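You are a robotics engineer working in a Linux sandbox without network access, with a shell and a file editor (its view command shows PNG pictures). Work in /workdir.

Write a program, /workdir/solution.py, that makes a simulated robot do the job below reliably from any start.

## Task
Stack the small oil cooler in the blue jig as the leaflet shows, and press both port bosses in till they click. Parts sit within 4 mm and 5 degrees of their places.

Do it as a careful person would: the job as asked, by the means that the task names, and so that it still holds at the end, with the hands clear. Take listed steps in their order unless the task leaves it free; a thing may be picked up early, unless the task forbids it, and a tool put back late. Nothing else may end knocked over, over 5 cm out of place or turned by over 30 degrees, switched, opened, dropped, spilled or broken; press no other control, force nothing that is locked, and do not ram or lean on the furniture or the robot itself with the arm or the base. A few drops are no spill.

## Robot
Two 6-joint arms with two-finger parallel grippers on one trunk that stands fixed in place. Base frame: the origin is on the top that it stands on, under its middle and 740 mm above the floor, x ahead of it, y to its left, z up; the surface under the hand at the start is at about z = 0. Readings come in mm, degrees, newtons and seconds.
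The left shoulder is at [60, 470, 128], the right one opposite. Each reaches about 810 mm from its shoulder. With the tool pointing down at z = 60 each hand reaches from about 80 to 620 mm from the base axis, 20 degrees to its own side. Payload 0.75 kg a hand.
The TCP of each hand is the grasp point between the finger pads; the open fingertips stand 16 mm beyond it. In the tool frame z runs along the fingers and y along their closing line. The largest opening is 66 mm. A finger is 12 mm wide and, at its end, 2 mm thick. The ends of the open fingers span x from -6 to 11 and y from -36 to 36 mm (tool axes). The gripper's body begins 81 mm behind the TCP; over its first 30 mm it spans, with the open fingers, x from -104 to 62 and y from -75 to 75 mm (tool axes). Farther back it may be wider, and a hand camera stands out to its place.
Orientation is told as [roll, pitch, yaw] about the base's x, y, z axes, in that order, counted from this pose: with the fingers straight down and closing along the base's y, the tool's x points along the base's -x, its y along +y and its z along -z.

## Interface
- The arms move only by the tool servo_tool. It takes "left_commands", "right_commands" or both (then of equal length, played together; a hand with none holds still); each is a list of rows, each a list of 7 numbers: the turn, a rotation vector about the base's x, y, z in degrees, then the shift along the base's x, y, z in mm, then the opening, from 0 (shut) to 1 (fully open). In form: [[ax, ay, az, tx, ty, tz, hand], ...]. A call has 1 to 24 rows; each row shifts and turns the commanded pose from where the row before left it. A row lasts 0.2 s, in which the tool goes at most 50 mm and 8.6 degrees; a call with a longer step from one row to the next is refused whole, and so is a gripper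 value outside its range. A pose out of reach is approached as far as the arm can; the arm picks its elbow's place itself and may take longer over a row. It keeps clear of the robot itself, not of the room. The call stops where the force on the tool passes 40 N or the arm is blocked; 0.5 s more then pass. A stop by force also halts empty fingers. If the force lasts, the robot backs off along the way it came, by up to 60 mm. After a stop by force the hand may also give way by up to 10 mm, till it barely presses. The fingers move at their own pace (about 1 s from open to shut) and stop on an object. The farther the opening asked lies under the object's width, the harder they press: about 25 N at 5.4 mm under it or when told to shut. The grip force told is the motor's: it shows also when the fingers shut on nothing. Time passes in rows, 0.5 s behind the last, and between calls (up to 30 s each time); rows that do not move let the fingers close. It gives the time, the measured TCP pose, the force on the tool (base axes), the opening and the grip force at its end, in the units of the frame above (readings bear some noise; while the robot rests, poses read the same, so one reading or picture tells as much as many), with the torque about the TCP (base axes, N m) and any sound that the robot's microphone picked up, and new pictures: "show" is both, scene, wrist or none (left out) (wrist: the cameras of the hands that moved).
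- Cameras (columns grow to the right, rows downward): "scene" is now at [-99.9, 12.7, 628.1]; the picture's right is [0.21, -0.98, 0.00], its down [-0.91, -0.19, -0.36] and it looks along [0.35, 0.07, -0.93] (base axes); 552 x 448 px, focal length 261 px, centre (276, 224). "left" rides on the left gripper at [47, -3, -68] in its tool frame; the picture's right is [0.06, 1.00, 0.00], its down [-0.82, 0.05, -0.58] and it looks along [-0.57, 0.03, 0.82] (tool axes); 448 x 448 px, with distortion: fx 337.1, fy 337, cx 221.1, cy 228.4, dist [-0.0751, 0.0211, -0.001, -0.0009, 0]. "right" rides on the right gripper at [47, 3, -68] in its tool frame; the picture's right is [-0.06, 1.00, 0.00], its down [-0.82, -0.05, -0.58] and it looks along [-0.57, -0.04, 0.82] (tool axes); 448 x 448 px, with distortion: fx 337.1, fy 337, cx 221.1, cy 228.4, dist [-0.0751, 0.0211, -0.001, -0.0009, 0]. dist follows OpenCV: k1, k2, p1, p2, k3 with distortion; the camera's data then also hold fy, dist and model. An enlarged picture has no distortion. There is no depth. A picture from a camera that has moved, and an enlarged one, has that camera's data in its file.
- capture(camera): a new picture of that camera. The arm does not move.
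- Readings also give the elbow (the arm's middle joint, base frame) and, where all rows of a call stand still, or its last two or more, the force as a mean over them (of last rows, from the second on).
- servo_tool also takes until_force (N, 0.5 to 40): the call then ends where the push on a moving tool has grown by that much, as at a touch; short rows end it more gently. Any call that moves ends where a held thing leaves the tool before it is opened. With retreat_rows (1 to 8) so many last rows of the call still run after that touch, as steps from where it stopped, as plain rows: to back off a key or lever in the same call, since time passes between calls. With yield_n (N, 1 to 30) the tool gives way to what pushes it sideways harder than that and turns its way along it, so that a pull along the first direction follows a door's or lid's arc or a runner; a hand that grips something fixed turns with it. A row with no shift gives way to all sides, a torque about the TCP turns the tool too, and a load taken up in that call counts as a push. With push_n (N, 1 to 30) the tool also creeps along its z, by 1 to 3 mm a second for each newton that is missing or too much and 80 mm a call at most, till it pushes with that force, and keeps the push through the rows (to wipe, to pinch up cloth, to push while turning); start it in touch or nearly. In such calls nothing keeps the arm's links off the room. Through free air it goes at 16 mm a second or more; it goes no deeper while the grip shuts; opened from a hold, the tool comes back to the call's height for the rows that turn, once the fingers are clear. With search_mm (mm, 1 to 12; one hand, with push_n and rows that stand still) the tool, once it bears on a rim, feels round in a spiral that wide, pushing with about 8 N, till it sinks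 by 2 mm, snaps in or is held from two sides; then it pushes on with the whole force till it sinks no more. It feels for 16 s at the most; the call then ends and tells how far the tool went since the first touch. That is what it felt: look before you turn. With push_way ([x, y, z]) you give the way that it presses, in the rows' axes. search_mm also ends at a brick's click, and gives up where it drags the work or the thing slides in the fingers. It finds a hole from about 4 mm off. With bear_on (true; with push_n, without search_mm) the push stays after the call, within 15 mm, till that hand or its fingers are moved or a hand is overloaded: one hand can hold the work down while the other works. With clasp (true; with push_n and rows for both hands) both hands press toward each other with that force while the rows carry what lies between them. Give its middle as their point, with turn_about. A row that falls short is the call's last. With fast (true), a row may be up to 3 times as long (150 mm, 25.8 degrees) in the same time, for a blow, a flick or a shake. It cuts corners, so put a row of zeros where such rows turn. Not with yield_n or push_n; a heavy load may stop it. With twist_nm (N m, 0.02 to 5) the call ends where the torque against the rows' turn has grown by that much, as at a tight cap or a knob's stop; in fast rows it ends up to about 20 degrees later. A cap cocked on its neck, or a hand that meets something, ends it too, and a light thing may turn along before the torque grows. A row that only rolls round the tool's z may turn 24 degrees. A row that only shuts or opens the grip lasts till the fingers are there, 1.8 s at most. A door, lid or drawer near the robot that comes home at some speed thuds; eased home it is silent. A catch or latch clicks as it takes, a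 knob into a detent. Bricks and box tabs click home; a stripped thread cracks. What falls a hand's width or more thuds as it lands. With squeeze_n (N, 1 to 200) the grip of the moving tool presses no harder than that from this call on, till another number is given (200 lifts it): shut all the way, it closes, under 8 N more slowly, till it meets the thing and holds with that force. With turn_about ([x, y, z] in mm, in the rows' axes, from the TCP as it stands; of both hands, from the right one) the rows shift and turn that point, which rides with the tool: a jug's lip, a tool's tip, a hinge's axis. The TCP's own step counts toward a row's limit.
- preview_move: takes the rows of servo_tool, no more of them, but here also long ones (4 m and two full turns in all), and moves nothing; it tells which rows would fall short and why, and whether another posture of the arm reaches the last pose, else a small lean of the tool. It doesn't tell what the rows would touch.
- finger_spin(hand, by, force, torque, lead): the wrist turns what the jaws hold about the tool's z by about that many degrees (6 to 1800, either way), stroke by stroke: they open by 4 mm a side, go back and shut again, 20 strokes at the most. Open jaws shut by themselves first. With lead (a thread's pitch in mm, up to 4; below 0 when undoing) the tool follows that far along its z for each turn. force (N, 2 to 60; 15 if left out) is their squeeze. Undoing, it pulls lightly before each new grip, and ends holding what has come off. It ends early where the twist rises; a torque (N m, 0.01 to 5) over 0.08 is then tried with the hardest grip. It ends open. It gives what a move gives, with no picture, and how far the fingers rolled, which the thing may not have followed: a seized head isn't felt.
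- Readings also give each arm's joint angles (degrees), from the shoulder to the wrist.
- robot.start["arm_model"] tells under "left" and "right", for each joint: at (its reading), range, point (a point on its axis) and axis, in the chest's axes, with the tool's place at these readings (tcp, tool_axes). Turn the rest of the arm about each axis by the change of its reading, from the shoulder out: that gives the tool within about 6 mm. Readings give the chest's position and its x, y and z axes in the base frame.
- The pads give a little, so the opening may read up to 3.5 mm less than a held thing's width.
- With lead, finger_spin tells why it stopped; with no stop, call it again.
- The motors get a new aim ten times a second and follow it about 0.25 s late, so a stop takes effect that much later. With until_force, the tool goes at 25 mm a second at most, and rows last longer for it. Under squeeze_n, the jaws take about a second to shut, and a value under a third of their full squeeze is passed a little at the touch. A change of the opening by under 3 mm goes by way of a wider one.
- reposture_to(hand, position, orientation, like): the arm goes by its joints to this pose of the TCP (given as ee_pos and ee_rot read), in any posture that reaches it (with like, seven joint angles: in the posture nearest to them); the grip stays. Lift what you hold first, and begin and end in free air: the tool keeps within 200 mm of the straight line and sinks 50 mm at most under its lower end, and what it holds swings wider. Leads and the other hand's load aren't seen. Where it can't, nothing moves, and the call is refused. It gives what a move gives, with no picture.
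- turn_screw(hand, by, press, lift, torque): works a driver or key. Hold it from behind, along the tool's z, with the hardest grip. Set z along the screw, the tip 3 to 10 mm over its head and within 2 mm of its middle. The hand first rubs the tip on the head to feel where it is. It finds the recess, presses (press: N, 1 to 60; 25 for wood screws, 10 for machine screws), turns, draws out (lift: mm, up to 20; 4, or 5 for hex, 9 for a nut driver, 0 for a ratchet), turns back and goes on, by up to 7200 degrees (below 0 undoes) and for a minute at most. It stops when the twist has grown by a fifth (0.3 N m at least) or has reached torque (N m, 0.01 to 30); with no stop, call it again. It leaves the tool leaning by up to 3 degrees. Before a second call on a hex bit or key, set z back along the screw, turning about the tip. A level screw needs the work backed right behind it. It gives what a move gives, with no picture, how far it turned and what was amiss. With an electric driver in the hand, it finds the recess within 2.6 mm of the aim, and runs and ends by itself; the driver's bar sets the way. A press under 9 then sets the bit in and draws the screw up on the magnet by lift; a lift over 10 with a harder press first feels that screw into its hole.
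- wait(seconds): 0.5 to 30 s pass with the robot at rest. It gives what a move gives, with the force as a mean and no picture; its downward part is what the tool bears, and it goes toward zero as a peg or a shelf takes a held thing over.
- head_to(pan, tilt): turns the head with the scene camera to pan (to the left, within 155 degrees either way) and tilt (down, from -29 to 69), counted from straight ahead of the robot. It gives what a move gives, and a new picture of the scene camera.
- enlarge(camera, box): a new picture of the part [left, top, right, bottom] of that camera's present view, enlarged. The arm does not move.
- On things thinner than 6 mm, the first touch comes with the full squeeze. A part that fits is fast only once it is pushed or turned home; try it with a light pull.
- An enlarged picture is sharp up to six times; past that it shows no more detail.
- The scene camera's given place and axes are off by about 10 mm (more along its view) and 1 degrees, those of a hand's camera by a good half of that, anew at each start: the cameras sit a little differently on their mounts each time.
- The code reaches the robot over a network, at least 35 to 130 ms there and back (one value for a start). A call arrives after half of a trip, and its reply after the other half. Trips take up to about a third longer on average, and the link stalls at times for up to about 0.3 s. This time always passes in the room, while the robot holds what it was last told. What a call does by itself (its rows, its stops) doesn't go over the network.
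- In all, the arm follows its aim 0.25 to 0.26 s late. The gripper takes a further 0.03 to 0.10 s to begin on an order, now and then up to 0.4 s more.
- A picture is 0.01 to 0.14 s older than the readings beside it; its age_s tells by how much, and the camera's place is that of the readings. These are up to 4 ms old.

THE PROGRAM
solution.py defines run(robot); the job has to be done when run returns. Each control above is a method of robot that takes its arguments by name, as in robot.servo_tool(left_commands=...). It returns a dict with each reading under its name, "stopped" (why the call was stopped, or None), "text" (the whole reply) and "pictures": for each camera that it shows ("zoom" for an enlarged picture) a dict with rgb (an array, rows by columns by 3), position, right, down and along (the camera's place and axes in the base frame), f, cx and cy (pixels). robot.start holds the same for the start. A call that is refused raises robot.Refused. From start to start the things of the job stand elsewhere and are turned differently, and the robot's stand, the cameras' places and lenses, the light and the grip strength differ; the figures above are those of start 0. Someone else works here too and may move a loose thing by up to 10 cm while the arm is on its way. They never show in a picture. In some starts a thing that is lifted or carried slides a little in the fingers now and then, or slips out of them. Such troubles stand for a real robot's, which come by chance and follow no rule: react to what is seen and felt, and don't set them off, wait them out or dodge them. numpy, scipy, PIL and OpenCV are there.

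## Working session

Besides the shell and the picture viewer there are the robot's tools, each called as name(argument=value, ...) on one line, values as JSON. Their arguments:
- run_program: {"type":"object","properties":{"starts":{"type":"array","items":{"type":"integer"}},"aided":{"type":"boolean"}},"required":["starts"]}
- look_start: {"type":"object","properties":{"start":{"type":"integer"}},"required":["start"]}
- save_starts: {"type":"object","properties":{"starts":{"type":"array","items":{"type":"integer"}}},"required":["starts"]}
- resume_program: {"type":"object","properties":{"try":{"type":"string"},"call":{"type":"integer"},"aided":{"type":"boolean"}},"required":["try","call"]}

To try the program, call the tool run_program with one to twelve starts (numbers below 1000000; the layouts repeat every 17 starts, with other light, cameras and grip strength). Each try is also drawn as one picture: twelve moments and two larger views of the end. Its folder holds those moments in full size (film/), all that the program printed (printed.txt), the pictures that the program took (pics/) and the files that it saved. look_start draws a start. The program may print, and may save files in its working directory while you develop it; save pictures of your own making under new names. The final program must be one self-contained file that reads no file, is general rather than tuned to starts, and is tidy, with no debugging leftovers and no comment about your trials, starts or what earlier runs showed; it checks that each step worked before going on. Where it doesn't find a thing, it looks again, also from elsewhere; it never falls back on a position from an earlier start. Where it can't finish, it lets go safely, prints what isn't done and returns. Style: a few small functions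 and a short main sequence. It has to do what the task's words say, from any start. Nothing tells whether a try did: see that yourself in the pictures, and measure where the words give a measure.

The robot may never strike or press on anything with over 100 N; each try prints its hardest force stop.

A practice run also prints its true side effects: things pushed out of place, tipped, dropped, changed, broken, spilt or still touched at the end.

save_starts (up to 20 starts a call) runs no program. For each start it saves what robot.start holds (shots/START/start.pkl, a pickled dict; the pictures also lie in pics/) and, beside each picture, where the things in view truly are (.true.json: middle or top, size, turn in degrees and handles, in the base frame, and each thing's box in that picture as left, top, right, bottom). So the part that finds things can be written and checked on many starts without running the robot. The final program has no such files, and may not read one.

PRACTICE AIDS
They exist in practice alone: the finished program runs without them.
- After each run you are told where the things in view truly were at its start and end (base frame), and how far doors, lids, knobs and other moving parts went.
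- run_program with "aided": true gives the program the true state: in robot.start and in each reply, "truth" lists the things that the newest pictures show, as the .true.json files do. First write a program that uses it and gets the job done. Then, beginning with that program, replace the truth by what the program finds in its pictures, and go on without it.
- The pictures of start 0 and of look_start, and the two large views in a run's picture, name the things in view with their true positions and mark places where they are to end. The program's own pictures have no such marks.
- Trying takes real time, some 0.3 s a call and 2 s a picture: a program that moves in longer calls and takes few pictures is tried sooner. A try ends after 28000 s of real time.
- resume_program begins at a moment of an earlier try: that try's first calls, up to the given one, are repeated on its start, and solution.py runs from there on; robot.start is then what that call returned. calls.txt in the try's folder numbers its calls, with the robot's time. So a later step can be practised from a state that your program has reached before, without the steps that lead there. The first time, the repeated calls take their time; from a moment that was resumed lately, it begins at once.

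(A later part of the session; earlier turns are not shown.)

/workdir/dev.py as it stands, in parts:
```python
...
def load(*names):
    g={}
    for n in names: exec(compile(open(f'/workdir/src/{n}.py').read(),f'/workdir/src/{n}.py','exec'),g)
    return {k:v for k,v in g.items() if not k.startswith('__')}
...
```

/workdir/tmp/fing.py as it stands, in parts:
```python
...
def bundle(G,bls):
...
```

```bash
cd /workdir; ls; cat src/a_geom.py; cat src/b_vision.py
```

```text
__pycache__
dev.py
explib.py
kin.py
mont.py
pics
runs
shots
solution.py
src
start0
tmp
import cv2
import numpy as np
from scipy.spatial.transform import Rotation

cv2.setNumThreads(1)
DEG = np.pi / 180


# ---------------------------------------------------------------- poses (4 x 4, mm)

def pose(x=0.0, y=0.0, z=0.0, rx=0.0, ry=0.0, rz=0.0):
    """A shift and a rotation vector in degrees, as a matrix."""
    m = np.eye(4)
    m[:3, :3] = cv2.Rodrigues(np.array([rx, ry, rz], float) * DEG)[0]
    m[:3, 3] = x, y, z
    return m


def twist(m):
    """The six numbers that pose() takes."""
    return np.r_[m[:3, 3], Rotation.from_matrix(m[:3, :3]).as_rotvec(degrees=True)]


def inv(m):
    out = np.eye(4)
    out[:3, :3] = m[:3, :3].T
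    out[:3, 3] = -m[:3, :3].T @ m[:3, 3]
    return out


def apply(m, points):
    return np.asarray(points, float) @ m[:3, :3].T + m[:3, 3]


def yaw_of(m):
    return np.arctan2(m[1, 0], m[0, 0]) / DEG


def frame(position, *axes):
    m = np.eye(4)
    m[:3, :3] = Rotation.from_matrix(np.column_stack(axes)).as_matrix()
    m[:3, 3] = position
    return m


def unit(v):
    return v / np.maximum(np.linalg.norm(v, axis=-1, keepdims=True), 1e-9)


# ---------------------------------------------------------------- outlines and their fit to pictures

# What a picture does on crossing an edge outward, as a direction in Lab colour; ANY takes every contrast.
ANY, DARK, LIGHT, GREY, YELLOW = (0, 0, 0), (1, 0, 0), (-1, 0, 0), (0, 0.4, 1.6), (-0.4, 0, -0.9)


def line(a, b, out=(0, 0, 0), cue=ANY, step=3.0, trim=1.0):
    """Samples of an edge; each row holds a point, the tangent, the outward side and the colour cue."""
    a, b = np.array(a, float), np.array(b, float)
    length = np.linalg.norm(b - a)
    n = max(1, round((length - 2 * trim) / step))
    along = trim + (np.arange(n) + 0.5) / n * (length - 2 * trim)
    tangent = (b - a) / length
    return np.c_[a + along[:, None] * tangent, np.tile(np.r_[tangent, out, cue], (n, 1))]


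def rectangle(x, y, z, length, width, cue=ANY, step=3.0, trim=1.0):
    a, b = length / 2, width / 2
    return np.vstack([line((x - a, y + s * b, z), (x + a, y + s * b, z), (0, s, 0), cue, step, trim) for s in (-1, 1)]
                     + [line((x + s * a, y - b, z), (x + s * a, y + b, z), (s, 0, 0), cue, step, trim) for s in (-1, 1)])


def uprights(length, width, z0, z1, cue=ANY, step=3.0):
    return np.vstack([line((s * length / 2, t * width / 2, z0), (s * length / 2, t * width / 2, z1), (s, t, 0), cue, step)
                      for s in (-1, 1) for t in (-1, 1)])


def circle(x, y, z, radius, cue=ANY, n=24):
    a = np.arange(n) * 2 * np.pi / n
    out = np.c_[np.cos(a), np.sin(a), 0 * a]
    return np.c_[out * radius + (x, y, z), np.cross((0, 0, 1), out), out, np.tile(cue, (n, 1))]


def moved(m, edges):
    r = m[:3, :3].T
    return np.c_[apply(m, edges[:, :3]), edges[:, 3:6] @ r, edges[:, 6:9] @ r, edges[:, 9:]]


def block(m, length, width, z0, z1):
    """A box as six planes (n, d); inside, n.p + d is negative."""
    planes = np.array([[1, 0, 0, -length / 2], [-1, 0, 0, -length / 2], [0, 1, 0, -width / 2],
                       [0, -1, 0, -width / 2], [0, 0, 1, -z1], [0, 0, -1, z0]], float)
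    return planes @ inv(m)


def hidden(points, eye, solids):
    """Which points lie behind one of the convex solids."""
    if not len(solids):
        return np.zeros(len(points), bool)
    planes = np.array(solids)
    start = planes[..., :3] @ points.T + planes[..., 3:]
    rate = (planes[..., :3] @ eye + planes[..., 3])[..., None] - start
    t = -start / np.where(abs(rate) < 1e-9, 1e-9, rate)
    enter = np.where(rate < 0, t, 0).max(1).clip(0)
    leave = np.where(rate >= 0, t, 1).min(1).clip(None, 1)
    return (enter < leave).any(0)


class View:
    """A picture with its lens, its camera's pose and its colour gradients."""

    def __init__(self, picture, camera=None):
        self.rgb = picture["rgb"]
        self.camera = camera if camera is not None else frame(
            picture["position"], picture["right"], picture["down"], picture["along"])
        self.focal = np.array([picture["f"], picture.get("fy", picture["f"])])
        self.centre = np.array([picture["cx"], picture["cy"]]) - 0.5
        self.dist = np.array(picture.get("dist", np.zeros(5)), float)
        self.size = np.array(self.rgb.shape[1::-1])
        lab = cv2.cvtColor(self.rgb.astype("f4") / 255, cv2.COLOR_RGB2Lab)
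        self.lab = lab * np.float32([2.0, 2.5, 2.5])
        smooth = cv2.GaussianBlur(self.lab, (0, 0), 0.8)
        self.slopes = [cv2.Scharr(smooth, cv2.CV_32F, *d, scale=1 / 32) for d in ((1, 0), (0, 1))]

    def project(self, points):
        local = (points - self.camera[:3, 3]) @ self.camera[:3, :3]
        xy = (local[..., :2] / np.maximum(local[..., 2:], 1.0)).clip(-3, 3)
        if self.dist.any():
            k1, k2, p1, p2, k3 = self.dist
            x, y, r2 = xy[..., :1], xy[..., 1:], (xy ** 2).sum(-1, keepdims=True).clip(None, 1.5)
            xy = xy * (1 + r2 * (k1 + r2 * (k2 + r2 * k3))) + 2 * (p2 * x + p1 * y) * xy + r2 * (p2, p1)
        return xy * self.focal + self.centre

    def inside(self, pixels, margin=3):
        return ((pixels > margin) & (pixels < self.size - 1 - margin)).all(-1)

    def scale(self, point):
        """Pixels per millimetre at a point."""
        return self.focal[0] / max((point - self.camera[:3, 3]) @ self.camera[:3, 2], 1.0)

    def sight(self, edges, solids, margin=3):
        """The visible samples of the edges, their pixels and their outward normals in the picture."""
        pixels = self.project(edges[:, :3])
        keep = self.inside(pixels, margin)
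        keep[keep] = ~hidden(edges[keep, :3], self.camera[:3, 3], solids)
        edges, pixels = edges[keep], pixels[keep]
        normal = unit(self.project(edges[:, :3] + 0.1 * edges[:, 3:6]) - pixels)[:, ::-1] * (1, -1)
        side = ((self.project(edges[:, :3] + 0.1 * edges[:, 6:9]) - pixels) * normal).sum(1)
        return edges, pixels, normal * np.where(side < 0, -1, 1)[:, None]

    def contrast(self, pixels, normal, cue):
        """How clearly (0 to 1) an edge of that direction and cue runs through each pixel; pixels is N x K x 2."""
        gx, gy = (cv2.remap(g, pixels.astype("f4"), None, cv2.INTER_LINEAR) for g in self.slopes)
        nx, ny = (normal[:, i, None, None].astype("f4") for i in (0, 1))
        across, along = gx * nx + gy * ny, gy * nx - gx * ny
        size = np.sqrt(np.einsum("nkc,nkc->nk", across, across))
        cued = np.einsum("nkc,nc->nk", across, cue.astype("f4"))
        strength = np.where(cue.any(1)[:, None], cued, size) - 0.7 * np.sqrt(np.einsum("nkc,nkc->nk", along, along))
        strength = (strength - 0.7).clip(0)
        return strength / (strength + 6)

    def peaks(self, pixels, normal, cue, reach):
        """Offsets and clarities of the five clearest edges across each sample."""
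        steps = np.arange(-int(reach) - 4, int(reach) + 5)
        c = self.contrast(pixels[:, None] + steps[:, None] * normal[:, None], normal, cue)
        left, mid, right = c[:, :-2], c[:, 1:-1], c[:, 2:]
        clarity = mid * ((mid > left) & (mid >= right))
        offset = steps[1:-1] + 0.5 * (right - left) / np.maximum(2 * mid - left - right, 1e-6)
        best = np.argsort(-clarity, 1)[:, :5]
        return np.take_along_axis(offset, best, 1).clip(-999, 999), np.take_along_axis(clarity, best, 1)


def matches(view, edges, solids, blur):
    """For the visible samples: their points, normals, offsets to the picture's edges, and weights."""
    edges, pixels, normal = view.sight(edges, solids)
    if not len(edges):
        return None
    offset, clarity = view.peaks(pixels, normal, edges[:, 9:], 2.5 * blur)
    odds = clarity ** 2 * np.exp(-0.5 * (offset / blur) ** 2)
    total = odds.sum(1)
    return edges[:, :3], normal, (odds * offset).sum(1) / (total + 1e-9), total / (total + 0.04)


def refine(edges, guess, views, solids=(), own=(), spread=(5, 5, 5, 2, 2, 2), prior=None, blur=2.0):
    """Fits the pose of a model to the pictures' edges, first loosely (blur, mm), then tightly.

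    spread is how far the pose may be from the prior, in the model's axes; own are the model's solids, which move
    with it. Gives the pose, the share of the visible outline that was found, and the pose's standard deviations.
    """
    prior = guess if prior is None else prior
    stiffness = np.diag(1 / np.square(np.array(spread, float)))
    for width in np.r_[np.geomspace(blur, 0.25, 7), 0.25, 0.25]:
        hessian, gradient, weights = stiffness.copy(), stiffness @ twist(inv(guess) @ prior), []
        placed, blocking = moved(guess, edges), list(solids) + [s @ inv(guess) for s in own]
        for view in views:
            sigma = max(0.9, width * view.scale(placed[:, :3].mean(0)))
            found = matches(view, placed, blocking, sigma)
            if found is None:
                continue
            points, normal, offset, weight = found
            pixels = view.project(points)
            pull = np.stack([((view.project(points + 0.01 * axis) - pixels) * normal).sum(1) * 100
                             for axis in guess[:3, :3].T], 1)
            jacobian = np.c_[pull, np.cross(apply(inv(guess), points), pull) * DEG]
            weighted = jacobian.T * weight / (1.5 * sigma) ** 2
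            hessian += weighted @ jacobian
            gradient += weighted @ offset
            weights.extend(weight)
        guess = guess @ pose(*np.linalg.solve(hessian, gradient))
    share = np.mean(weights) if len(weights) >= 8 else 0.0
    return guess, share, np.sqrt(np.diag(np.linalg.inv(hessian)))


class Plan:
    """A level patch at height z as the views show it from above, for trying a model at every place in it."""

    def __init__(self, views, middle, half, z, cell, solids=()):
        self.z, self.cell, self.eye, self.maps, self.layers = z, cell, views[0].camera[:3, 3], {}, []
        self.half = np.int32(np.ceil(np.ones(2) * half / cell))
        self.middle = np.array(middle[:2], float)
        x, y = np.meshgrid(*(m + cell * np.arange(-h, h + 1) for m, h in zip(self.middle, self.half)), indexing="ij")
        points = np.dstack([x, y, np.full_like(x, z)])
        free = ~hidden(points[::4, ::4].reshape(-1, 3), self.eye, solids).reshape(x[::4, ::4].shape)
        free = cv2.resize(cv2.erode(np.uint8(free), None), x.shape[::-1]) > 0
        for view in views:
            pixels = view.project(points).astype("f4")
            source = cv2.GaussianBlur(view.lab, (0, 0), max(0.4, 0.4 * cell * view.scale(np.r_[self.middle, z])))
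            lab = cv2.remap(source, pixels, None, cv2.INTER_LINEAR, borderMode=cv2.BORDER_REPLICATE)
            slopes = [cv2.Scharr(lab, cv2.CV_32F, *d, scale=1 / 32) for d in ((0, 1), (1, 0))]
            self.layers.append((*slopes, view.inside(pixels) & free))

    def contrast(self, cue, sector):
        sector %= 16 if any(cue) else 8
        if (cue, sector) not in self.maps:
            c, s = np.float32(np.cos(sector * np.pi / 8)), np.float32(np.sin(sector * np.pi / 8))
            best = 0
            for gx, gy, seen in self.layers:
                across, along = gx * c + gy * s, gy * c - gx * s
                size = across @ np.float32(cue) if any(cue) else np.sqrt(np.einsum("ijc,ijc->ij", across, across))
                size = (size - 0.7 * np.sqrt(np.einsum("ijc,ijc->ij", along, along)) - 1).clip(0) * seen
                best = np.maximum(best, size / (size + 6))
            self.maps[cue, sector] = cv2.GaussianBlur(cv2.dilate(best, None), (0, 0), 0.7)
        return self.maps[cue, sector]

    def search(self, edges, guess, span, turns, own=(), count=4, apart=8.0):
        """The best few (score, pose) within span of the guess, which stands at the patch's middle."""
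        span = np.int32(np.ones(2) * span / self.cell)
        scores = np.zeros((len(turns), *(2 * span + 1)), "f4")
        for score, turn in zip(scores, turns):
            m = guess @ pose(rz=turn)
            placed = moved(m, edges)
            placed = placed[~hidden(placed[:, :3], self.eye, [s @ inv(m) for s in own])]
            flat, ahead, aside = (self.onto(placed[:, :3] + 0.1 * d) for d in (0, placed[:, 3:6], placed[:, 6:9]))
            normal = unit(ahead - flat)[:, ::-1] * (1, -1)
            normal *= np.where(((aside - flat) * normal).sum(1) < 0, -1, 1)[:, None]
            sectors = np.int32(np.round(np.arctan2(normal[:, 1], normal[:, 0]) * 8 / np.pi))
            corners = np.int32(np.round((flat - self.middle) / self.cell)) + self.half - span
            for (i, j), sector, cue in zip(corners, sectors, placed[:, 9:]):
                if min(i, j) >= 0 and i <= 2 * (self.half - span)[0] and j <= 2 * (self.half - span)[1]:
                    score += self.contrast(tuple(cue), sector)[i:i + score.shape[0], j:j + score.shape[1]]
            score /= max(len(placed), 1)
        top, found, r = scores.max(0), [], int(apart / self.cell)
        for _ in range(count):
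            i, j = np.unravel_index(top.argmax(), top.shape)
            shift = (np.array([i, j]) - span) * self.cell
            found.append((top[i, j], pose(*shift) @ guess @ pose(rz=turns[scores[:, i, j].argmax()])))
            top[max(0, i - r):i + r + 1, max(0, j - r):j + r + 1] = 0
        return found

    def onto(self, points):
        ray = points - self.eye
        return self.eye[:2] + ray[:, :2] * ((self.z - self.eye[2]) / np.minimum(ray[:, 2:], -1))
```

```bash
cd /workdir; cat dev.py kin.py explib.py; cat solution.py; cat tmp/fing.py; cat tmp/bundle.py; ls runs tmp
```

```text
import json,glob,os,pickle,numpy as np,cv2
np.set_printoptions(precision=2,suppress=True,linewidth=200)
def loadpic(f):
    d=json.load(open(f[:-4]+'.json')); d['rgb']=cv2.imread(f)[:,:,::-1].copy(); d['file']=f; return d
def pics(run): return sorted(glob.glob(run+'/pics/*.png'))
def load(*names):
    g={}
    for n in names: exec(compile(open(f'/workdir/src/{n}.py').read(),f'/workdir/src/{n}.py','exec'),g)
    return {k:v for k,v in g.items() if not k.startswith('__')}
def draw(view,edges,solids=(),s=2,col=(0,255,0),im=None):
    if im is None: im=cv2.resize(view.rgb[:,:,::-1],None,fx=s,fy=s,interpolation=cv2.INTER_CUBIC)
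    e,p,n=view.sight(edges,solids)
    for u in p: cv2.circle(im,tuple(np.int32(((u+.5)*s-.5)*16)),12,col,-1,cv2.LINE_AA,4)
    return im
def rectify(view,m,z,hx,hy,s=6):
    X,Y=np.meshgrid(-hx+np.arange(2*hx*s)/s,hy-np.arange(2*hy*s)/s)
    P=np.stack([X,Y,X*0+z],-1)@m[:3,:3].T+m[:3,3]
    u=view.project(P).astype('f4'); im=cv2.remap(view.rgb[:,:,::-1],u,None,cv2.INTER_CUBIC)
    for k in range(-hx//10*10,hx,10):
        cv2.line(im,((k+hx)*s,0),((k+hx)*s,8),(0,255,0)); cv2.putText(im,str(k),((k+hx)*s-8,20),0,.35,(0,255,0))
    for k in range(-hy//10*10,hy,10):
        cv2.line(im,(0,(hy-k)*s),(8,(hy-k)*s),(0,255,0)); cv2.putText(im,str(k),(10,(hy-k)*s+4),0,.35,(0,255,0))
    return im
def pnp(view,P,U):
    K=np.array([[view.focal[0],0,view.centre[0]],[0,view.focal[1],view.centre[1]],[0,0,1]])
    ok,r,t=cv2.solvePnP(np.float64(P),np.float64(U),K,view.dist,flags=cv2.SOLVEPNP_SQPNP)
    m=np.eye(4); m[:3,:3]=cv2.Rodrigues(r)[0]; m[:3,3]=t.ravel(); return view.camera@m
import numpy as np
from scipy.spatial.transform import Rotation as Rot
J=[0,1,3,4,5,6]
def rv(w): return Rot.from_rotvec(w).as_matrix()
def lg(R): return Rot.from_matrix(R).as_rotvec()
class Kin:
    def __init__(s,start,side):
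        m=start['arm_model'][side]; c=np.array(start['chest position']); A=np.array(start['chest axes']).T
        s.q0=np.array(m['at'])[J]; s.pt=np.array(m['point'])[J]@A.T+c; s.ax=np.array(m['axis'])[J]@A.T
        s.ax/=np.linalg.norm(s.ax,axis=1)[:,None]
        s.p=A@np.array(m['tcp'])+c; s.R=Rot.from_matrix(A@np.array(m['tool_axes']).T).as_matrix()
    def fk(s,q,jac=False):
        R=np.eye(3); t=np.zeros(3); ax=[];pt=[]
        for i in range(6):
            ax.append(R@s.ax[i]); pt.append(R@s.pt[i]+t)
            Ri=rv(s.ax[i]*np.radians(q[i]-s.q0[i]))
            t=t+R@(s.pt[i]-Ri@s.pt[i]); R=R@Ri
        p=R@s.p+t; Rt=R@s.R
        if not jac: return p,Rt
        ax=np.array(ax);pt=np.array(pt)
        return p,Rt,np.vstack([np.cross(ax,p-pt).T,ax.T])*np.pi/180
    def ik(s,p,R,q):
        q=np.array(q,float)
        for _ in range(30):
            a,B,Jm=s.fk(q,True); e=np.r_[p-a,lg(R@B.T)]
            d=np.linalg.solve(Jm,e); q+=d*min(1,20/max(abs(d).max(),1e-9))
            if abs(d).max()<1e-4: break
        return q
import numpy as np, json, pickle, time
from scipy.spatial.transform import Rotation as Rot
R0=np.diag([-1.,1,-1])
def rpy(r,p,y): return Rot.from_euler('xyz',[r,p,y],degrees=True).as_matrix()@R0
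class Log:
    def __init__(s,robot):
        s.robot=robot; s.log=[('start',{},s.strip(robot.start))]; s.last=robot.start; s.Refused=robot.Refused; s.start=robot.start
    def strip(s,r):
        r=dict(r)
        if 'pictures' in r: r['pictures']={c:{k:v for k,v in p.items() if k!='rgb'} for c,p in r['pictures'].items()}
        return r
    def __getattr__(s,name):
        def f(**kw):
            t=time.time()
            r=getattr(s.robot,name)(**kw)
            q=s.strip(r); q['real']=time.time()-t
            s.log.append((name,kw,q))
            if 'left_ee_pos' in r: s.last=r
            return r
        return f
    def save(s): pickle.dump(s.log,open('log.pkl','wb'))
class Arm:
    def __init__(s,rb,side):
        s.rb=rb; s.side=side; s.p,s.R=s.read(); s.g=1
    def read(s):
        r=s.rb.last
        return np.array(r[s.side+'_ee_pos']), rpy(*r[s.side+'_ee_rot'])
    def go(s,p=None,R=None,g=None,step=30,hold=1,**kw):
        p=s.p if p is None else np.array(p,float); R=s.R if R is None else R; g=s.g if g is None else g
        d=p-s.p; w=Rot.from_matrix(R@s.R.T).as_rotvec(degrees=True)
        n=int(max(1,np.ceil(np.linalg.norm(d)/step),np.ceil(np.linalg.norm(w)/8)))
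        rows=[[*map(float,w/n),*map(float,d/n),g]]*n+[[0,0,0,0,0,0,g]]*hold
        for i in range(0,len(rows),24):
            r=s.rb.servo_tool(**{s.side+'_commands':rows[i:i+24]},**kw)
            if r['stopped']: print('STOP',r['stopped']); break
        s.p,s.R,s.g=p,R,g
        return r
    def show(s,tag=''):
        p,R=s.read(); r=s.rb.last
        print(tag,s.side,'cmd',s.p.round(1),'err',(p-s.p).round(1),Rot.from_matrix(R@s.R.T).as_rotvec(degrees=True).round(1),'F',r[s.side+'_wrist_force'],'q',r[s.side+'_joint angles'],'gap',r[s.side+'_finger_gap'])
import sys; sys.path.insert(0,'/workdir')
from explib import *; from kin import *
np.set_printoptions(precision=2,suppress=True,linewidth=200)
def run(robot):
    rb=Log(robot); L=Arm(rb,'left'); K=Kin(robot.start,'left'); R=Arm(rb,'right')
    R.go([320,-450,250])
    L.go([170,0,200],rpy(0,15,0)); L.go([170,0,150],rpy(0,15,0))
    q0=K.ik(L.p,L.R,np.array(rb.last['left_joint angles'])[J]); out=[]
    def to(dq,hold=1,**kw):
        p,R=K.fk(q0+dq); r=L.go(p,R,hold=hold,**kw); rec(dq)
    def rec(dq):
        r=rb.last; q=K.ik(*L.read(),q0); Jm=K.fk(q,True)[2]*180/np.pi
        out.append(np.r_[r['time'],dq,q-q0,Jm[:3].T@np.array(r['left_wrist_force'])/1000+Jm[3:].T@np.array(r['left_torque'])])
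    D=np.array([.2,.9,.4,.4,.3,.25]); sg=np.array([1,1,-1,1,1,1])
    for a in (2,-2,2,-2):
        dq=a*sg; to(dq,show='wrist')
        for k in range(2): rb.wait(seconds=1); rec(dq)
    for k in np.arange(0,2.01,.2): to(-2*sg+sg*(D+k*.8+D*min(k,1)))
    rng=np.random.default_rng(0)
    for k in range(16):
        to(rng.uniform(-1,1,6)*(D+.7),show='wrist')
    np.save('out.npy',out); rb.save()
import sys; sys.path.insert(0,'/workdir')
from dev import *
globals().update(load('a_geom','b_vision'))
from explib import rpy
from mont import mont
def ln(a,b,out,cue,n):
    a,b=np.array(a,float),np.array(b,float); t=(np.arange(n)+1)/(n+1)
    return np.c_[a+t[:,None]*(b-a),np.tile(np.r_[unit(b-a),out,cue],(n,1))]
S=dict(xn=6,xf=-6,t=1.5,sn=.3,so=.4,sf=.25,si=0,y0=0,tn=0)
def model(p,gap):
    g=type('S',(),p); E=[]; L=26
    for s in(-1,1):
        y=gap/2+g.y0
        A=(g.xn,s*y,16); B=(g.xn,s*(y+g.t),16); C=(g.xf,s*(y+g.tn),16)
        E+=[ln(B,(g.xn+g.sn*L,s*(y+g.t+g.so*L),16-L),(0,s,1),DARK,16),ln(A,B,(0,0,1),DARK,1)]
        if gap>8: E+=[ln(A,C,(0,0,1),DARK,8),ln(C,(g.xf-g.sf*L,s*(y+g.tn+g.si*L),16-L),(-1,0,0),DARK,16)]
    return np.vstack(E)
NOM={'left':pose(47,-2.7,-68.8,-28.1,-26.45,83.6),'right':pose(47,2.7,-68.8,-26.9,-28.5,90.2)}
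G=[]
for run in sorted(glob.glob('runs/00[67]_*')):
    log=pickle.load(open(run+'/log.pkl','rb')); rs=[r for n,k,r in log if n=='servo_tool']
    for h in('left','right'):
        fs=[f for f in pics(run) if h in f][1:]
        vs=[(View(loadpic(f),NOM[h]),r[h+'_finger_gap']) for f,r in zip(fs,rs)]
        G.append([vs,NOM[h].copy(),h,run])
# first group by hand-picked corners
v=View(loadpic('runs/005_start1/pics/021_left.png'),NOM['left'])
print(v.project(np.array([[6,-33,16],[-6,-33,16],[6,33,16],[-6,33,16.]])))
def fitcam(g,starts,blur):
    best=(0,)
    for d in starts:
        c=pose(*d)@g[1]; v,gap=g[0][0]; v.camera=c
        m,sh,sd=refine(model(S,gap),np.eye(4),[v],spread=[4,4,4,.5,.5,.5],blur=blur)
        if sh>best[0]: best=(sh,inv(m)@c)
    g[1]=best[1]; return best[0]
def bundle(G,bls):
  keys=list(S)
  for bl in bls:
    n=len(keys)+6*len(G); H=np.zeros((n,n)); b=np.zeros(n); tot=[]
    for gi,(vs,c,h,run) in enumerate(G):
        for v,gap in vs:
            v.camera=c; E=model(S,gap); e,px,nr=v.sight(np.c_[E,np.arange(len(E))],[]); idx=np.int32(e[:,-1])
            off,cl=v.peaks(px,nr,e[:,9:12],2.5*bl); od=cl**2*np.exp(-.5*(off/bl)**2); t=od.sum(1); o=(od*off).sum(1)/(t+1e-9); w=t/(t+.04)/bl**2
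            D=lambda P:((v.project(P)-px)*nr).sum(1)*1000
            Jm=np.zeros((len(e),n))
            for i,k in enumerate(keys): Jm[:,i]=D(model({**S,k:S[k]+.001},gap)[idx,:3])
            for i in range(6): Jm[:,len(keys)+6*gi+i]=D(apply(c@inv(pose(*np.eye(6)[i]*.001))@inv(c),e[:,:3]))
            H+=Jm.T*w@Jm; b+=Jm.T*w@o; tot+=list(t/(t+.04))
        i=len(keys)+6*gi; pr=np.array([1/9]*3+[1/.16]*3); H[i:i+6,i:i+6]+=np.diag(pr); b[i:i+6]+=pr*twist(inv(c)@NOM[h])
    H[:len(keys),:len(keys)]+=np.eye(len(keys))*.1
    d=np.linalg.solve(H,b)
    for i,k in enumerate(keys): S[k]+=d[i]
    for gi,g in enumerate(G): g[1]=g[1]@pose(*d[len(keys)+6*gi:][:6])
  print(np.mean(tot),{k:round(float(v),3) for k,v in S.items()})
st=[(x,y,0) for x in(-5,0,5) for y in(-5,0,5)]
print([round(fitcam(g,st,3),2) for g in G])
bundle(G,[14,12,10,8,6,5,4,3,2,2])
print([round(fitcam(g,st,3),2) for g in G])
bundle(G,[8,6,5,4,3,2,1.5,1.2,1,1,1])
T=np.array([np.r_[g[1][:3,3]-NOM[g[2]][:3,3],twist(g[1]@inv(NOM[g[2]]))[3:]] for g in G]); print(T[::2].mean(0),T[1::2].mean(0),T.std(0),abs(T).max(0))
mont([draw(v,model(S,gap),[],1) for g in G[:4] for v,gap in g[0]],'tmp/a.png',4)
import sys; sys.path.insert(0,'/workdir')
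from dev import *
globals().update(load('a_geom','b_vision'))
from mont import mont
SL=[-47.5,-28.5,-9.5,9.5,28.5,47.5]
S=dict(jl=240,jw=120,jh=8,lx=0,ly=-50,ll=71,lw=12.5,ex=87,et=12,el=40,sx=63,sl=25,sy=34,st=12,bh=18,
 sw=12.2,sl2=40.2,px=64.5,hl=160,hw=54,hf=6,hh=12,hs=9.6,hsl=37.6,il=154,iw=48.4,ul=153,uw=47,uh=28,ux=48,ur=9.7,
 rl=250,rw=70,rh=30,fl=220,fw=70,fh=30,br=13,bi=6.5,bz=26,tt=5.5,tw=33)
def ln(a,b,out,cue,n):
    a,b=np.array(a,float),np.array(b,float); t=(np.arange(n)+1)/(n+1)
    return np.c_[a+t[:,None]*(b-a),np.tile(np.r_[unit(b-a),out,cue],(n,1))]
def rc(x,y,z,l,w,cue,n=(8,8)):
    a,b=l/2,w/2
    return np.vstack([ln((x-a,y+s*b,z),(x+a,y+s*b,z),(0,s,0),cue,n[0]) for s in(-1,1)]+[ln((x+s*a,y-b,z),(x+s*a,y+b,z),(s,0,0),cue,n[1]) for s in(-1,1)])
def up(x,y,l,w,z0,z1,cue,n=3): return np.vstack([ln((x+s*l/2,y+t*w/2,z0),(x+s*l/2,y+t*w/2,z1),(s,t,0),cue,n) for s in(-1,1) for t in(-1,1)])
I=np.eye(4)
def models(p):
    g=type('S',(),p); M={}
    B=[(s*g.ex,0,g.et,g.el) for s in(-1,1)]+[(s*g.sx,t*g.sy,g.sl,g.st) for s in(-1,1) for t in(-1,1)]
    M['jig']=(np.vstack([rc(0,0,g.jh-.3,g.jl,g.jw,GREY,(40,20)),rc(0,0,0,g.jl,g.jw,DARK,(40,20)),rc(g.lx,g.ly,g.jh,g.ll,g.lw,YELLOW,(20,4))]+[np.vstack([rc(x,y,g.jh,l,w,DARK,(4,4)),rc(x,y,g.bh,l,w,DARK,(4,4)),up(x,y,l,w,g.jh,g.bh,DARK,2)]) for x,y,l,w in B]),[block(I,g.jl-1,g.jw-1,.3,g.jh-.6)]+[block(pose(x,y),l-.3,w-.3,g.jh+.1,g.bh-.1) for x,y,l,w in B])
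    M['tank']=(np.vstack([rc(0,0,30,160,54,GREY,(40,14)),rc(0,0,0,160,54,ANY,(20,8))]+[rc(x,0,30,g.sw,g.sl2,DARK,(3,9)) for x in SL]+[rc(x,0,30,g.sw-4,g.sl2,DARK,(2,9)) for x in(-g.px,g.px)]),[block(I,159.6,53.6,.2,29.8)])
    M['head']=(np.vstack([rc(0,0,g.hh,g.hl,g.hw,GREY,(40,14)),rc(0,0,0,g.hl,g.hw,ANY,(20,8)),rc(0,0,g.hf,g.il,g.iw,LIGHT,(20,8))]+[rc(x,0,g.hf,g.hs,g.hsl,DARK,(3,9)) for x in SL]+[rc(x,0,g.hf,g.hs-4,g.hsl,DARK,(2,9)) for x in(-g.px,g.px)]),[block(I,g.hl-.4,g.hw-.4,.2,g.hf-.2)]+[block(pose(0,s*25.7),159,2,0,g.hh-.3) for s in(-1,1)]+[block(pose(s*78.7),2,53,0,g.hh-.3) for s in(-1,1)])
    M['up']=(np.vstack([rc(0,0,g.uh,g.ul,g.uw,GREY,(40,14)),rc(0,0,0,g.ul,g.uw,ANY,(20,8)),up(0,0,g.ul,g.uw,0,g.uh,ANY,4)]+[circle(s*g.ux,0,g.uh,g.ur,DARK) for s in(-1,1)]),[block(I,g.ul-.4,g.uw-.4,.2,g.uh-.2)])
    X=[-75,-45,-15,15,45,75]; F=np.arange(-90,91,30)
    M['rack']=(np.vstack([rc(0,0,g.rh,g.rl,g.rw,DARK,(40,14)),rc(0,0,0,g.rl,g.rw,DARK,(40,14)),up(0,0,g.rl,g.rw,0,g.rh,DARK,4)]+[rc(x,0,122,g.tt,g.tw,LIGHT,(1,9)) for x in X]),[block(I,g.rl-.4,g.rw-.4,.2,g.rh-.2)]+[block(pose(x),9,37,0,120) for x in X+[-105,105]])
    M['frack']=(np.vstack([rc(0,0,g.fh,g.fl,g.fw,DARK,(40,14)),rc(0,0,0,g.fl,g.fw,DARK,(40,14)),up(0,0,g.fl,g.fw,0,g.fh,DARK,4)]+[rc(x,0,86,10,36,ANY,(2,9)) for x in F]),[block(I,g.fl-.4,g.fw-.4,.2,g.fh-.2)]+[block(pose(x),10.5,36.5,0,84) for x in F])
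    M['b1']=M['b2']=(np.vstack([circle(0,0,g.bz,g.br,GREY),circle(0,0,g.bz,g.bi,DARK,12)]),[])
    return M
O=dict(jig=[169,-2,-90],tank=[185,330,83],head=[195,-225,90],up=[45,-262,-77],rack=[306,237.5,-97],frack=[308.3,-299,-92],b1=[205,170,0],b2=[105,348,0])
P2=lambda o: pose(o[0],o[1],rz=o[2])
groups=[]
def grp(run,ns,objs,cam=None):
    vs=[View(loadpic(glob.glob(f'runs/{run}/pics/{n:03d}_*.png')[0])) for n in ns]
    c=vs[0].camera if cam is None else cam
    for v in vs: v.camera=c
    groups.append([vs,c,objs,c.copy()]); return vs
cam1=pickle.load(open('tmp/cam1.pkl','rb'))
Z=grp('003_start1',range(9,15),list(O),cam1)
M=models(S)
for k in O:
    if k in('tank','rack','frack'): continue
    z={'jig':8,'head':6,'up':28}.get(k,26)
    c=Plan(Z,O[k],170,z,1.0).search(M[k][0],P2(O[k]),30,np.arange(-8,8.1,1) if k[0]!='b' else [0],M[k][1])[0]
    O[k]=[*c[1][:2,3],yaw_of(c[1])]; print(k,c[0],O[k])
for run in('005_start1','005_start18'):
    fs=pics('runs/'+run)[5:]; gs=[]
    for f in fs:
        n=int(os.path.basename(f)[:3])
        if 'zoom' in f: gs[-1].append(n)
        else: gs.append([n])
    for ns,objs in zip(gs,[['jig'],['jig'],['jig','b1','b2','tank'],['tank','b2'],['tank','b2'],['rack'],['rack'],None,['head'],['head'],['frack'],['frack'],['up']]):
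        if not objs: continue
        vs=grp(run,ns,objs); k=objs[0]; z={'jig':8,'head':6,'up':28,'rack':122,'frack':86}.get(k,30)
        best=(0,)
        for dz in(-10,-5,0,5,10):
            for sc,m in Plan(vs,O[k],170,z+dz,1.0).search(M[k][0],pose(z=dz)@P2(O[k]),25,np.arange(-6,6.1,2),M[k][1],2):
                m,sh,sd=refine(M[k][0],m,vs,own=M[k][1],spread=[9,9,9,3,3,3],blur=2.5)
                if sh>best[0]: best=(sh,m)
        c=P2(O[k])@inv(best[1])@vs[0].camera
        print(run,ns,k,round(best[0],2),twist(inv(groups[-1][3])@c))
        groups[-1][1]=c
        for v in vs: v.camera=c
keys=list(S); S0=dict(S); ok=list(O)
for it,bl in enumerate([1.5,1.2,1,.8,.6,.5,.4,.3,.3,.25,.25]):
    n=len(keys)+3*len(ok)+6*len(groups); H=np.zeros((n,n)); b=np.zeros(n)
    M=models(S); dM=[models({**S,k:S[k]+.01}) for k in keys]; tot=[]
    for gi,(vs,c,objs,c0) in enumerate(groups):
        sol=[s@inv(P2(O[k])) for k in O for s in M[k][1]]
        for v in vs:
            v.camera=c
            for k in objs:
                m=P2(O[k]); E=moved(m,M[k][0]); E=np.c_[E,np.arange(len(E))]
                e,px,nr=v.sight(E,sol)
                if len(e)<3: continue
                idx=np.int32(e[:,-1]); sg=max(.9,bl*v.scale(e[:,:3].mean(0)))
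                off,cl=v.peaks(px,nr,e[:,9:12],2.5*sg); od=cl**2*np.exp(-.5*(off/sg)**2); t=od.sum(1); o=(od*off).sum(1)/(t+1e-9); w=t/(t+.04)/sg**2
                D=lambda P:((v.project(P)-px)*nr).sum(1)*100
                Jm=np.zeros((len(e),n))
                for i in range(len(keys)): Jm[:,i]=D(apply(m,dM[i][k][0][idx,:3]))
                for i in range(3): Jm[:,len(keys)+3*ok.index(k)+i]=D(apply(P2(np.array(O[k])+np.eye(3)[i]*.01),M[k][0][idx,:3]))
                for i in range(6): Jm[:,len(keys)+3*len(ok)+6*gi+i]=D(apply(c@inv(pose(*np.eye(6)[i]*.01))@inv(c),e[:,:3]))
                H+=Jm.T*w@Jm; b+=Jm.T*w@o; tot+=list(t/(t+.04))
    pr=np.r_[[1/4]*len(keys),np.concatenate([[9,9,9] if k in('tank','rack','frack') else [.01]*3 for k in ok]),[.01]*(6*len(groups))]
    for k,t in dict(tank=[185,330,83],rack=[306,237.5,-97],frack=[308.3,-299,-92]).items():
        i=len(keys)+3*ok.index(k); b[i:i+3]+=9*(np.array(t)-O[k])
    d=np.linalg.solve(H+np.diag(pr),b)
    for i,k in enumerate(keys): S[k]+=d[i]
    for i,k in enumerate(ok): O[k]=np.array(O[k])+d[len(keys)+3*i:][:3]
    for gi,g in enumerate(groups): g[1]=g[1]@pose(*d[len(keys)+3*len(ok)+6*gi:][:6])
print(np.mean(tot),{k:round(float(v),2) for k,v in S.items()},O)
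M=models(S); sol=[s@inv(P2(O[k])) for k in O for s in M[k][1]]; E=np.vstack([moved(P2(O[k]),M[k][0]) for k in O])
ims=[]
for vs,c,objs,c0 in groups:
    for v in vs: v.camera=c
pickle.dump((S,O,[([v.rgb.shape for v in g[0]],g[1],g[3]) for g in groups]),open('tmp/bundle.pkl','wb'))
mont([draw(v,E,sol,1.5) for v in groups[0][0]+[groups[i][0][0] for i in(2,3,5,7,9,11)]],'tmp/a.png',4,.6)
runs:
002_start1
003_start1
004_start1
005_start1
005_start18
006_start0
006_start10
006_start11
006_start12
006_start2
006_start3
006_start4
006_start5
006_start6
006_start7
006_start8
006_start9
007_start1
007_start13
007_start14
007_start15
007_start16
008_start1
008_start8

tmp:
a.png
an1.py
an2.py
an3.py
an4.py
an5.py
an6.py
b.png
bundle.pkl
bundle.py
c.png
cam1.pkl
fing.py
```

View /workdir/start0/pics/000_scene.png

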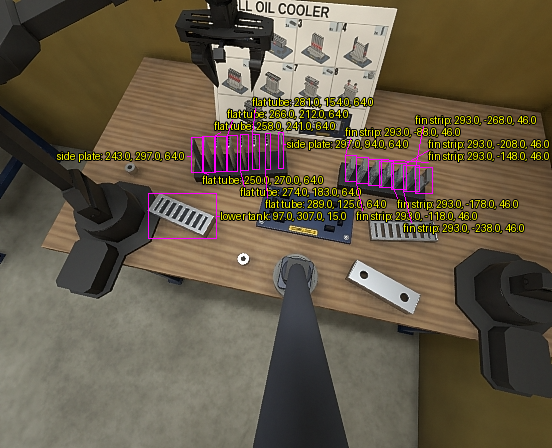

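```bash
cd /workdir; ls runs/003_start1/pics runs/005_start1/pics runs/006_start0/pics runs/008_start1/pics | grep -v json; python3 -c "
import pickle
S,O,_=pickle.load(open('tmp/bundle.pkl','rb')); print({k:round(float(v),2) for k,v in S.items()},O)
s=pickle.load(open('shots/0/start.pkl','rb')); print(s['text'][:1500]); print(s['arm_model']['left'])
"; cat mont.py
```

```text
runs/003_start1/pics:
000_left.png
000_right.png
000_scene.png
001_left.png
001_right.png
001_scene.png
002_scene.png
003_zoom.png
004_zoom.png
005_zoom.png
006_zoom.png
007_zoom.png
008_scene.png
009_zoom.png
010_zoom.png
011_zoom.png
012_zoom.png
013_zoom.png
014_zoom.png

runs/005_start1/pics:
000_left.png
000_right.png
000_scene.png
003_scene.png
004_zoom.png
005_left.png
006_left.png
008_left.png
011_left.png
012_zoom.png
013_zoom.png
014_left.png
015_zoom.png
016_zoom.png
019_left.png
020_zoom.png
021_left.png
023_zoom.png
024_left.png
025_zoom.png
029_right.png
030_zoom.png
031_zoom.png
032_right.png
034_zoom.png
035_zoom.png
037_right.png
038_zoom.png
040_right.png
041_zoom.png
043_right.png
045_zoom.png
046_zoom.png
048_scene.png
049_scene.png
050_zoom.png
052_zoom.png

runs/006_start0/pics:
000_left.png
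000_right.png
000_scene.png
001_left.png
001_right.png
002_scene.png
003_zoom.png
004_zoom.png
005_left.png
005_right.png
006_left.png
006_right.png

runs/008_start1/pics:
000_left.png
000_right.png
000_scene.png
005_left.png
009_left.png
012_left.png
016_left.png
033_left.png
034_left.png
035_left.png
037_left.png
038_left.png
039_left.png
040_left.png
041_left.png
043_left.png
044_left.png
045_left.png
046_left.png
047_left.png
049_left.png
050_left.png
051_left.png
{'jl': 239.82, 'jw': 119.54, 'jh': 9.04, 'lx': 0.03, 'ly': -49.13, 'll': 70.49, 'lw': 12.3, 'ex': 87.06, 'et': 12.49, 'el': 40.14, 'sx': 62.7, 'sl': 25.17, 'sy': 33.74, 'st': 12.55, 'bh': 21.25, 'sw': 11.66, 'sl2': 39.5, 'px': 64.5, 'hl': 159.95, 'hw': 53.76, 'hf': 8.24, 'hh': 13.37, 'hs': 9.34, 'hsl': 37.32, 'il': 154.24, 'iw': 47.97, 'ul': 154.18, 'uw': 47.1, 'uh': 31.15, 'ux': 48.29, 'ur': 9.62, 'rl': 250.07, 'rw': 70.19, 'rh': 26.42, 'fl': 218.98, 'fw': 69.02, 'fh': 27.73, 'br': 13.44, 'bi': 6.34, 'bz': 24.05, 'tt': 6.34, 'tw': 33.49} {'jig': array([170.16146057,  -0.29140612, -89.95992406]), 'tank': array([184.58197309, 329.95324264,  82.61245428]), 'head': array([ 201.11847484, -230.91575395,   90.55924611]), 'up': array([  42.47601188, -258.95749745,  -76.99175256]), 'rack': array([306.47049864, 237.59079043, -96.58102105]), 'frack': array([ 308.24737486, -299.0438892 ,  -92.30504327]), 'b1': array([2.04525436e+02, 1.70525059e+02, 1.17191220e-01]), 'b2': array([ 1.04083524e+02,  3.47179449e+02, -1.15654309e-01])}
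time: 0.0
left_ee_pos: [302.4, 184.2, 260.8]
left_ee_rot: [0.5, 0.4, 0.0]
left_wrist_force: [-0.5, -0.1, -1.1]
left_torque: [-0.02, 0.0, -0.02]
left_finger_gap: 66.1
left_grip_force: 0.1
left_joint angles: [49.7, 3.8, 0.0, 79.1, 0.0, 97.8, 49.6]
left_elbow: [108.7, 408.4, 423.6]
right_ee_pos: [396.5, -470.4, 257.1]
right_ee_rot: [-0.1, 0.6, 0.2]
right_wrist_force: [-0.2, 0.1, -0.2]
right_torque: [0.01, 0.02, -0.01]
right_finger_gap: 66.1
right_grip_force: 0.1
right_joint angles: [0.0, -3.8, 0.0, 88.9, -0.1, 95.5, -0.2]
right_elbow: [98.2, -471.7, 430.8]
chest position: [0.2, 0.0, 128.1]
chest axes: [[1.0, 0.0, 0.0], [0.0, 1.0, 0.0], [0.0, 0.0, 1.0]]
head pan, tilt: [11.9, 68.8]
{'at': [49.68, 3.82, 0.0, 79.07, 0.01, 97.76, 49.59], 'range': [[-175.0, 175.0], [-104.0, 70.0], [0.0, 0.0], [2.0, 178.0], [-175.0, 175.0], [-105.0, 126.0], [-175.0, 175.0]], 'point': [[60.0, 470.0, -48.0], [60.0, 470.0, 0.0], [60.0, 470.0, 0.0], [111.4, 409.5, 295.4], [239.8, 258.2, 320.2], [304.0, 182.5, 332.5], [303.2, 183.4, 227.8]], 'axis': [[0.0, 0.0, -1.0], [0.7624, 0.6471, 0.0], [0.0, 0.0, 0.0], [0.7624, 0.6471, 0.0], [-0.6421, 0.7565, -0.1238], [0.7624, 0.6471, -0.0002], [0.0075, -0.0085, 0.9999]], 'slides': [False, False, False, False, False, False, False], 'tcp': [302.6, 184.2, 132.8], 'tool_axes': [[-1.0, 0.0007, 0.0067], [0.0007, 1.0, 0.0085], [-0.0067, 0.0085, -0.9999]]}
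import sys,cv2,numpy as np,os
def mont(files,out,cols=3,scale=1.0,label=True):
    ims=[]
    for f in files:
        im=cv2.imread(f) if isinstance(f,str) else f
        im=cv2.resize(im,None,fx=scale,fy=scale,interpolation=cv2.INTER_CUBIC if scale>1 else cv2.INTER_AREA)
        if label and isinstance(f,str): cv2.putText(im,os.path.basename(f)[:-4],(4,16),0,0.5,(0,255,255),1)
        ims.append(im)
    h=max(i.shape[0] for i in ims); w=max(i.shape[1] for i in ims)
    ims=[cv2.copyMakeBorder(i,0,h-i.shape[0],0,w-i.shape[1],0) for i in ims]
    while len(ims)%cols: ims.append(ims[0]*0)
    cv2.imwrite(out,np.vstack([np.hstack(ims[i:i+cols]) for i in range(0,len(ims),cols)]))
if __name__=='__main__':
    mont(sys.argv[4:],sys.argv[1],int(sys.argv[2]),float(sys.argv[3]))
```

```bash
cd /workdir; P=runs/005_start1/pics; python3 mont.py tmp/a.png 4 0.9 $P/011_left.png $P/014_left.png $P/019_left.png $P/021_left.png $P/024_left.png $P/029_right.png $P/032_right.png $P/037_right.png $P/040_right.png $P/043_right.png $P/008_left.png $P/050_zoom.png; python3 mont.py tmp/b.png 3 1 runs/003_start1/pics/00[3-7]_zoom.png runs/003_start1/pics/002_scene.png
```

```text
(no output)
```

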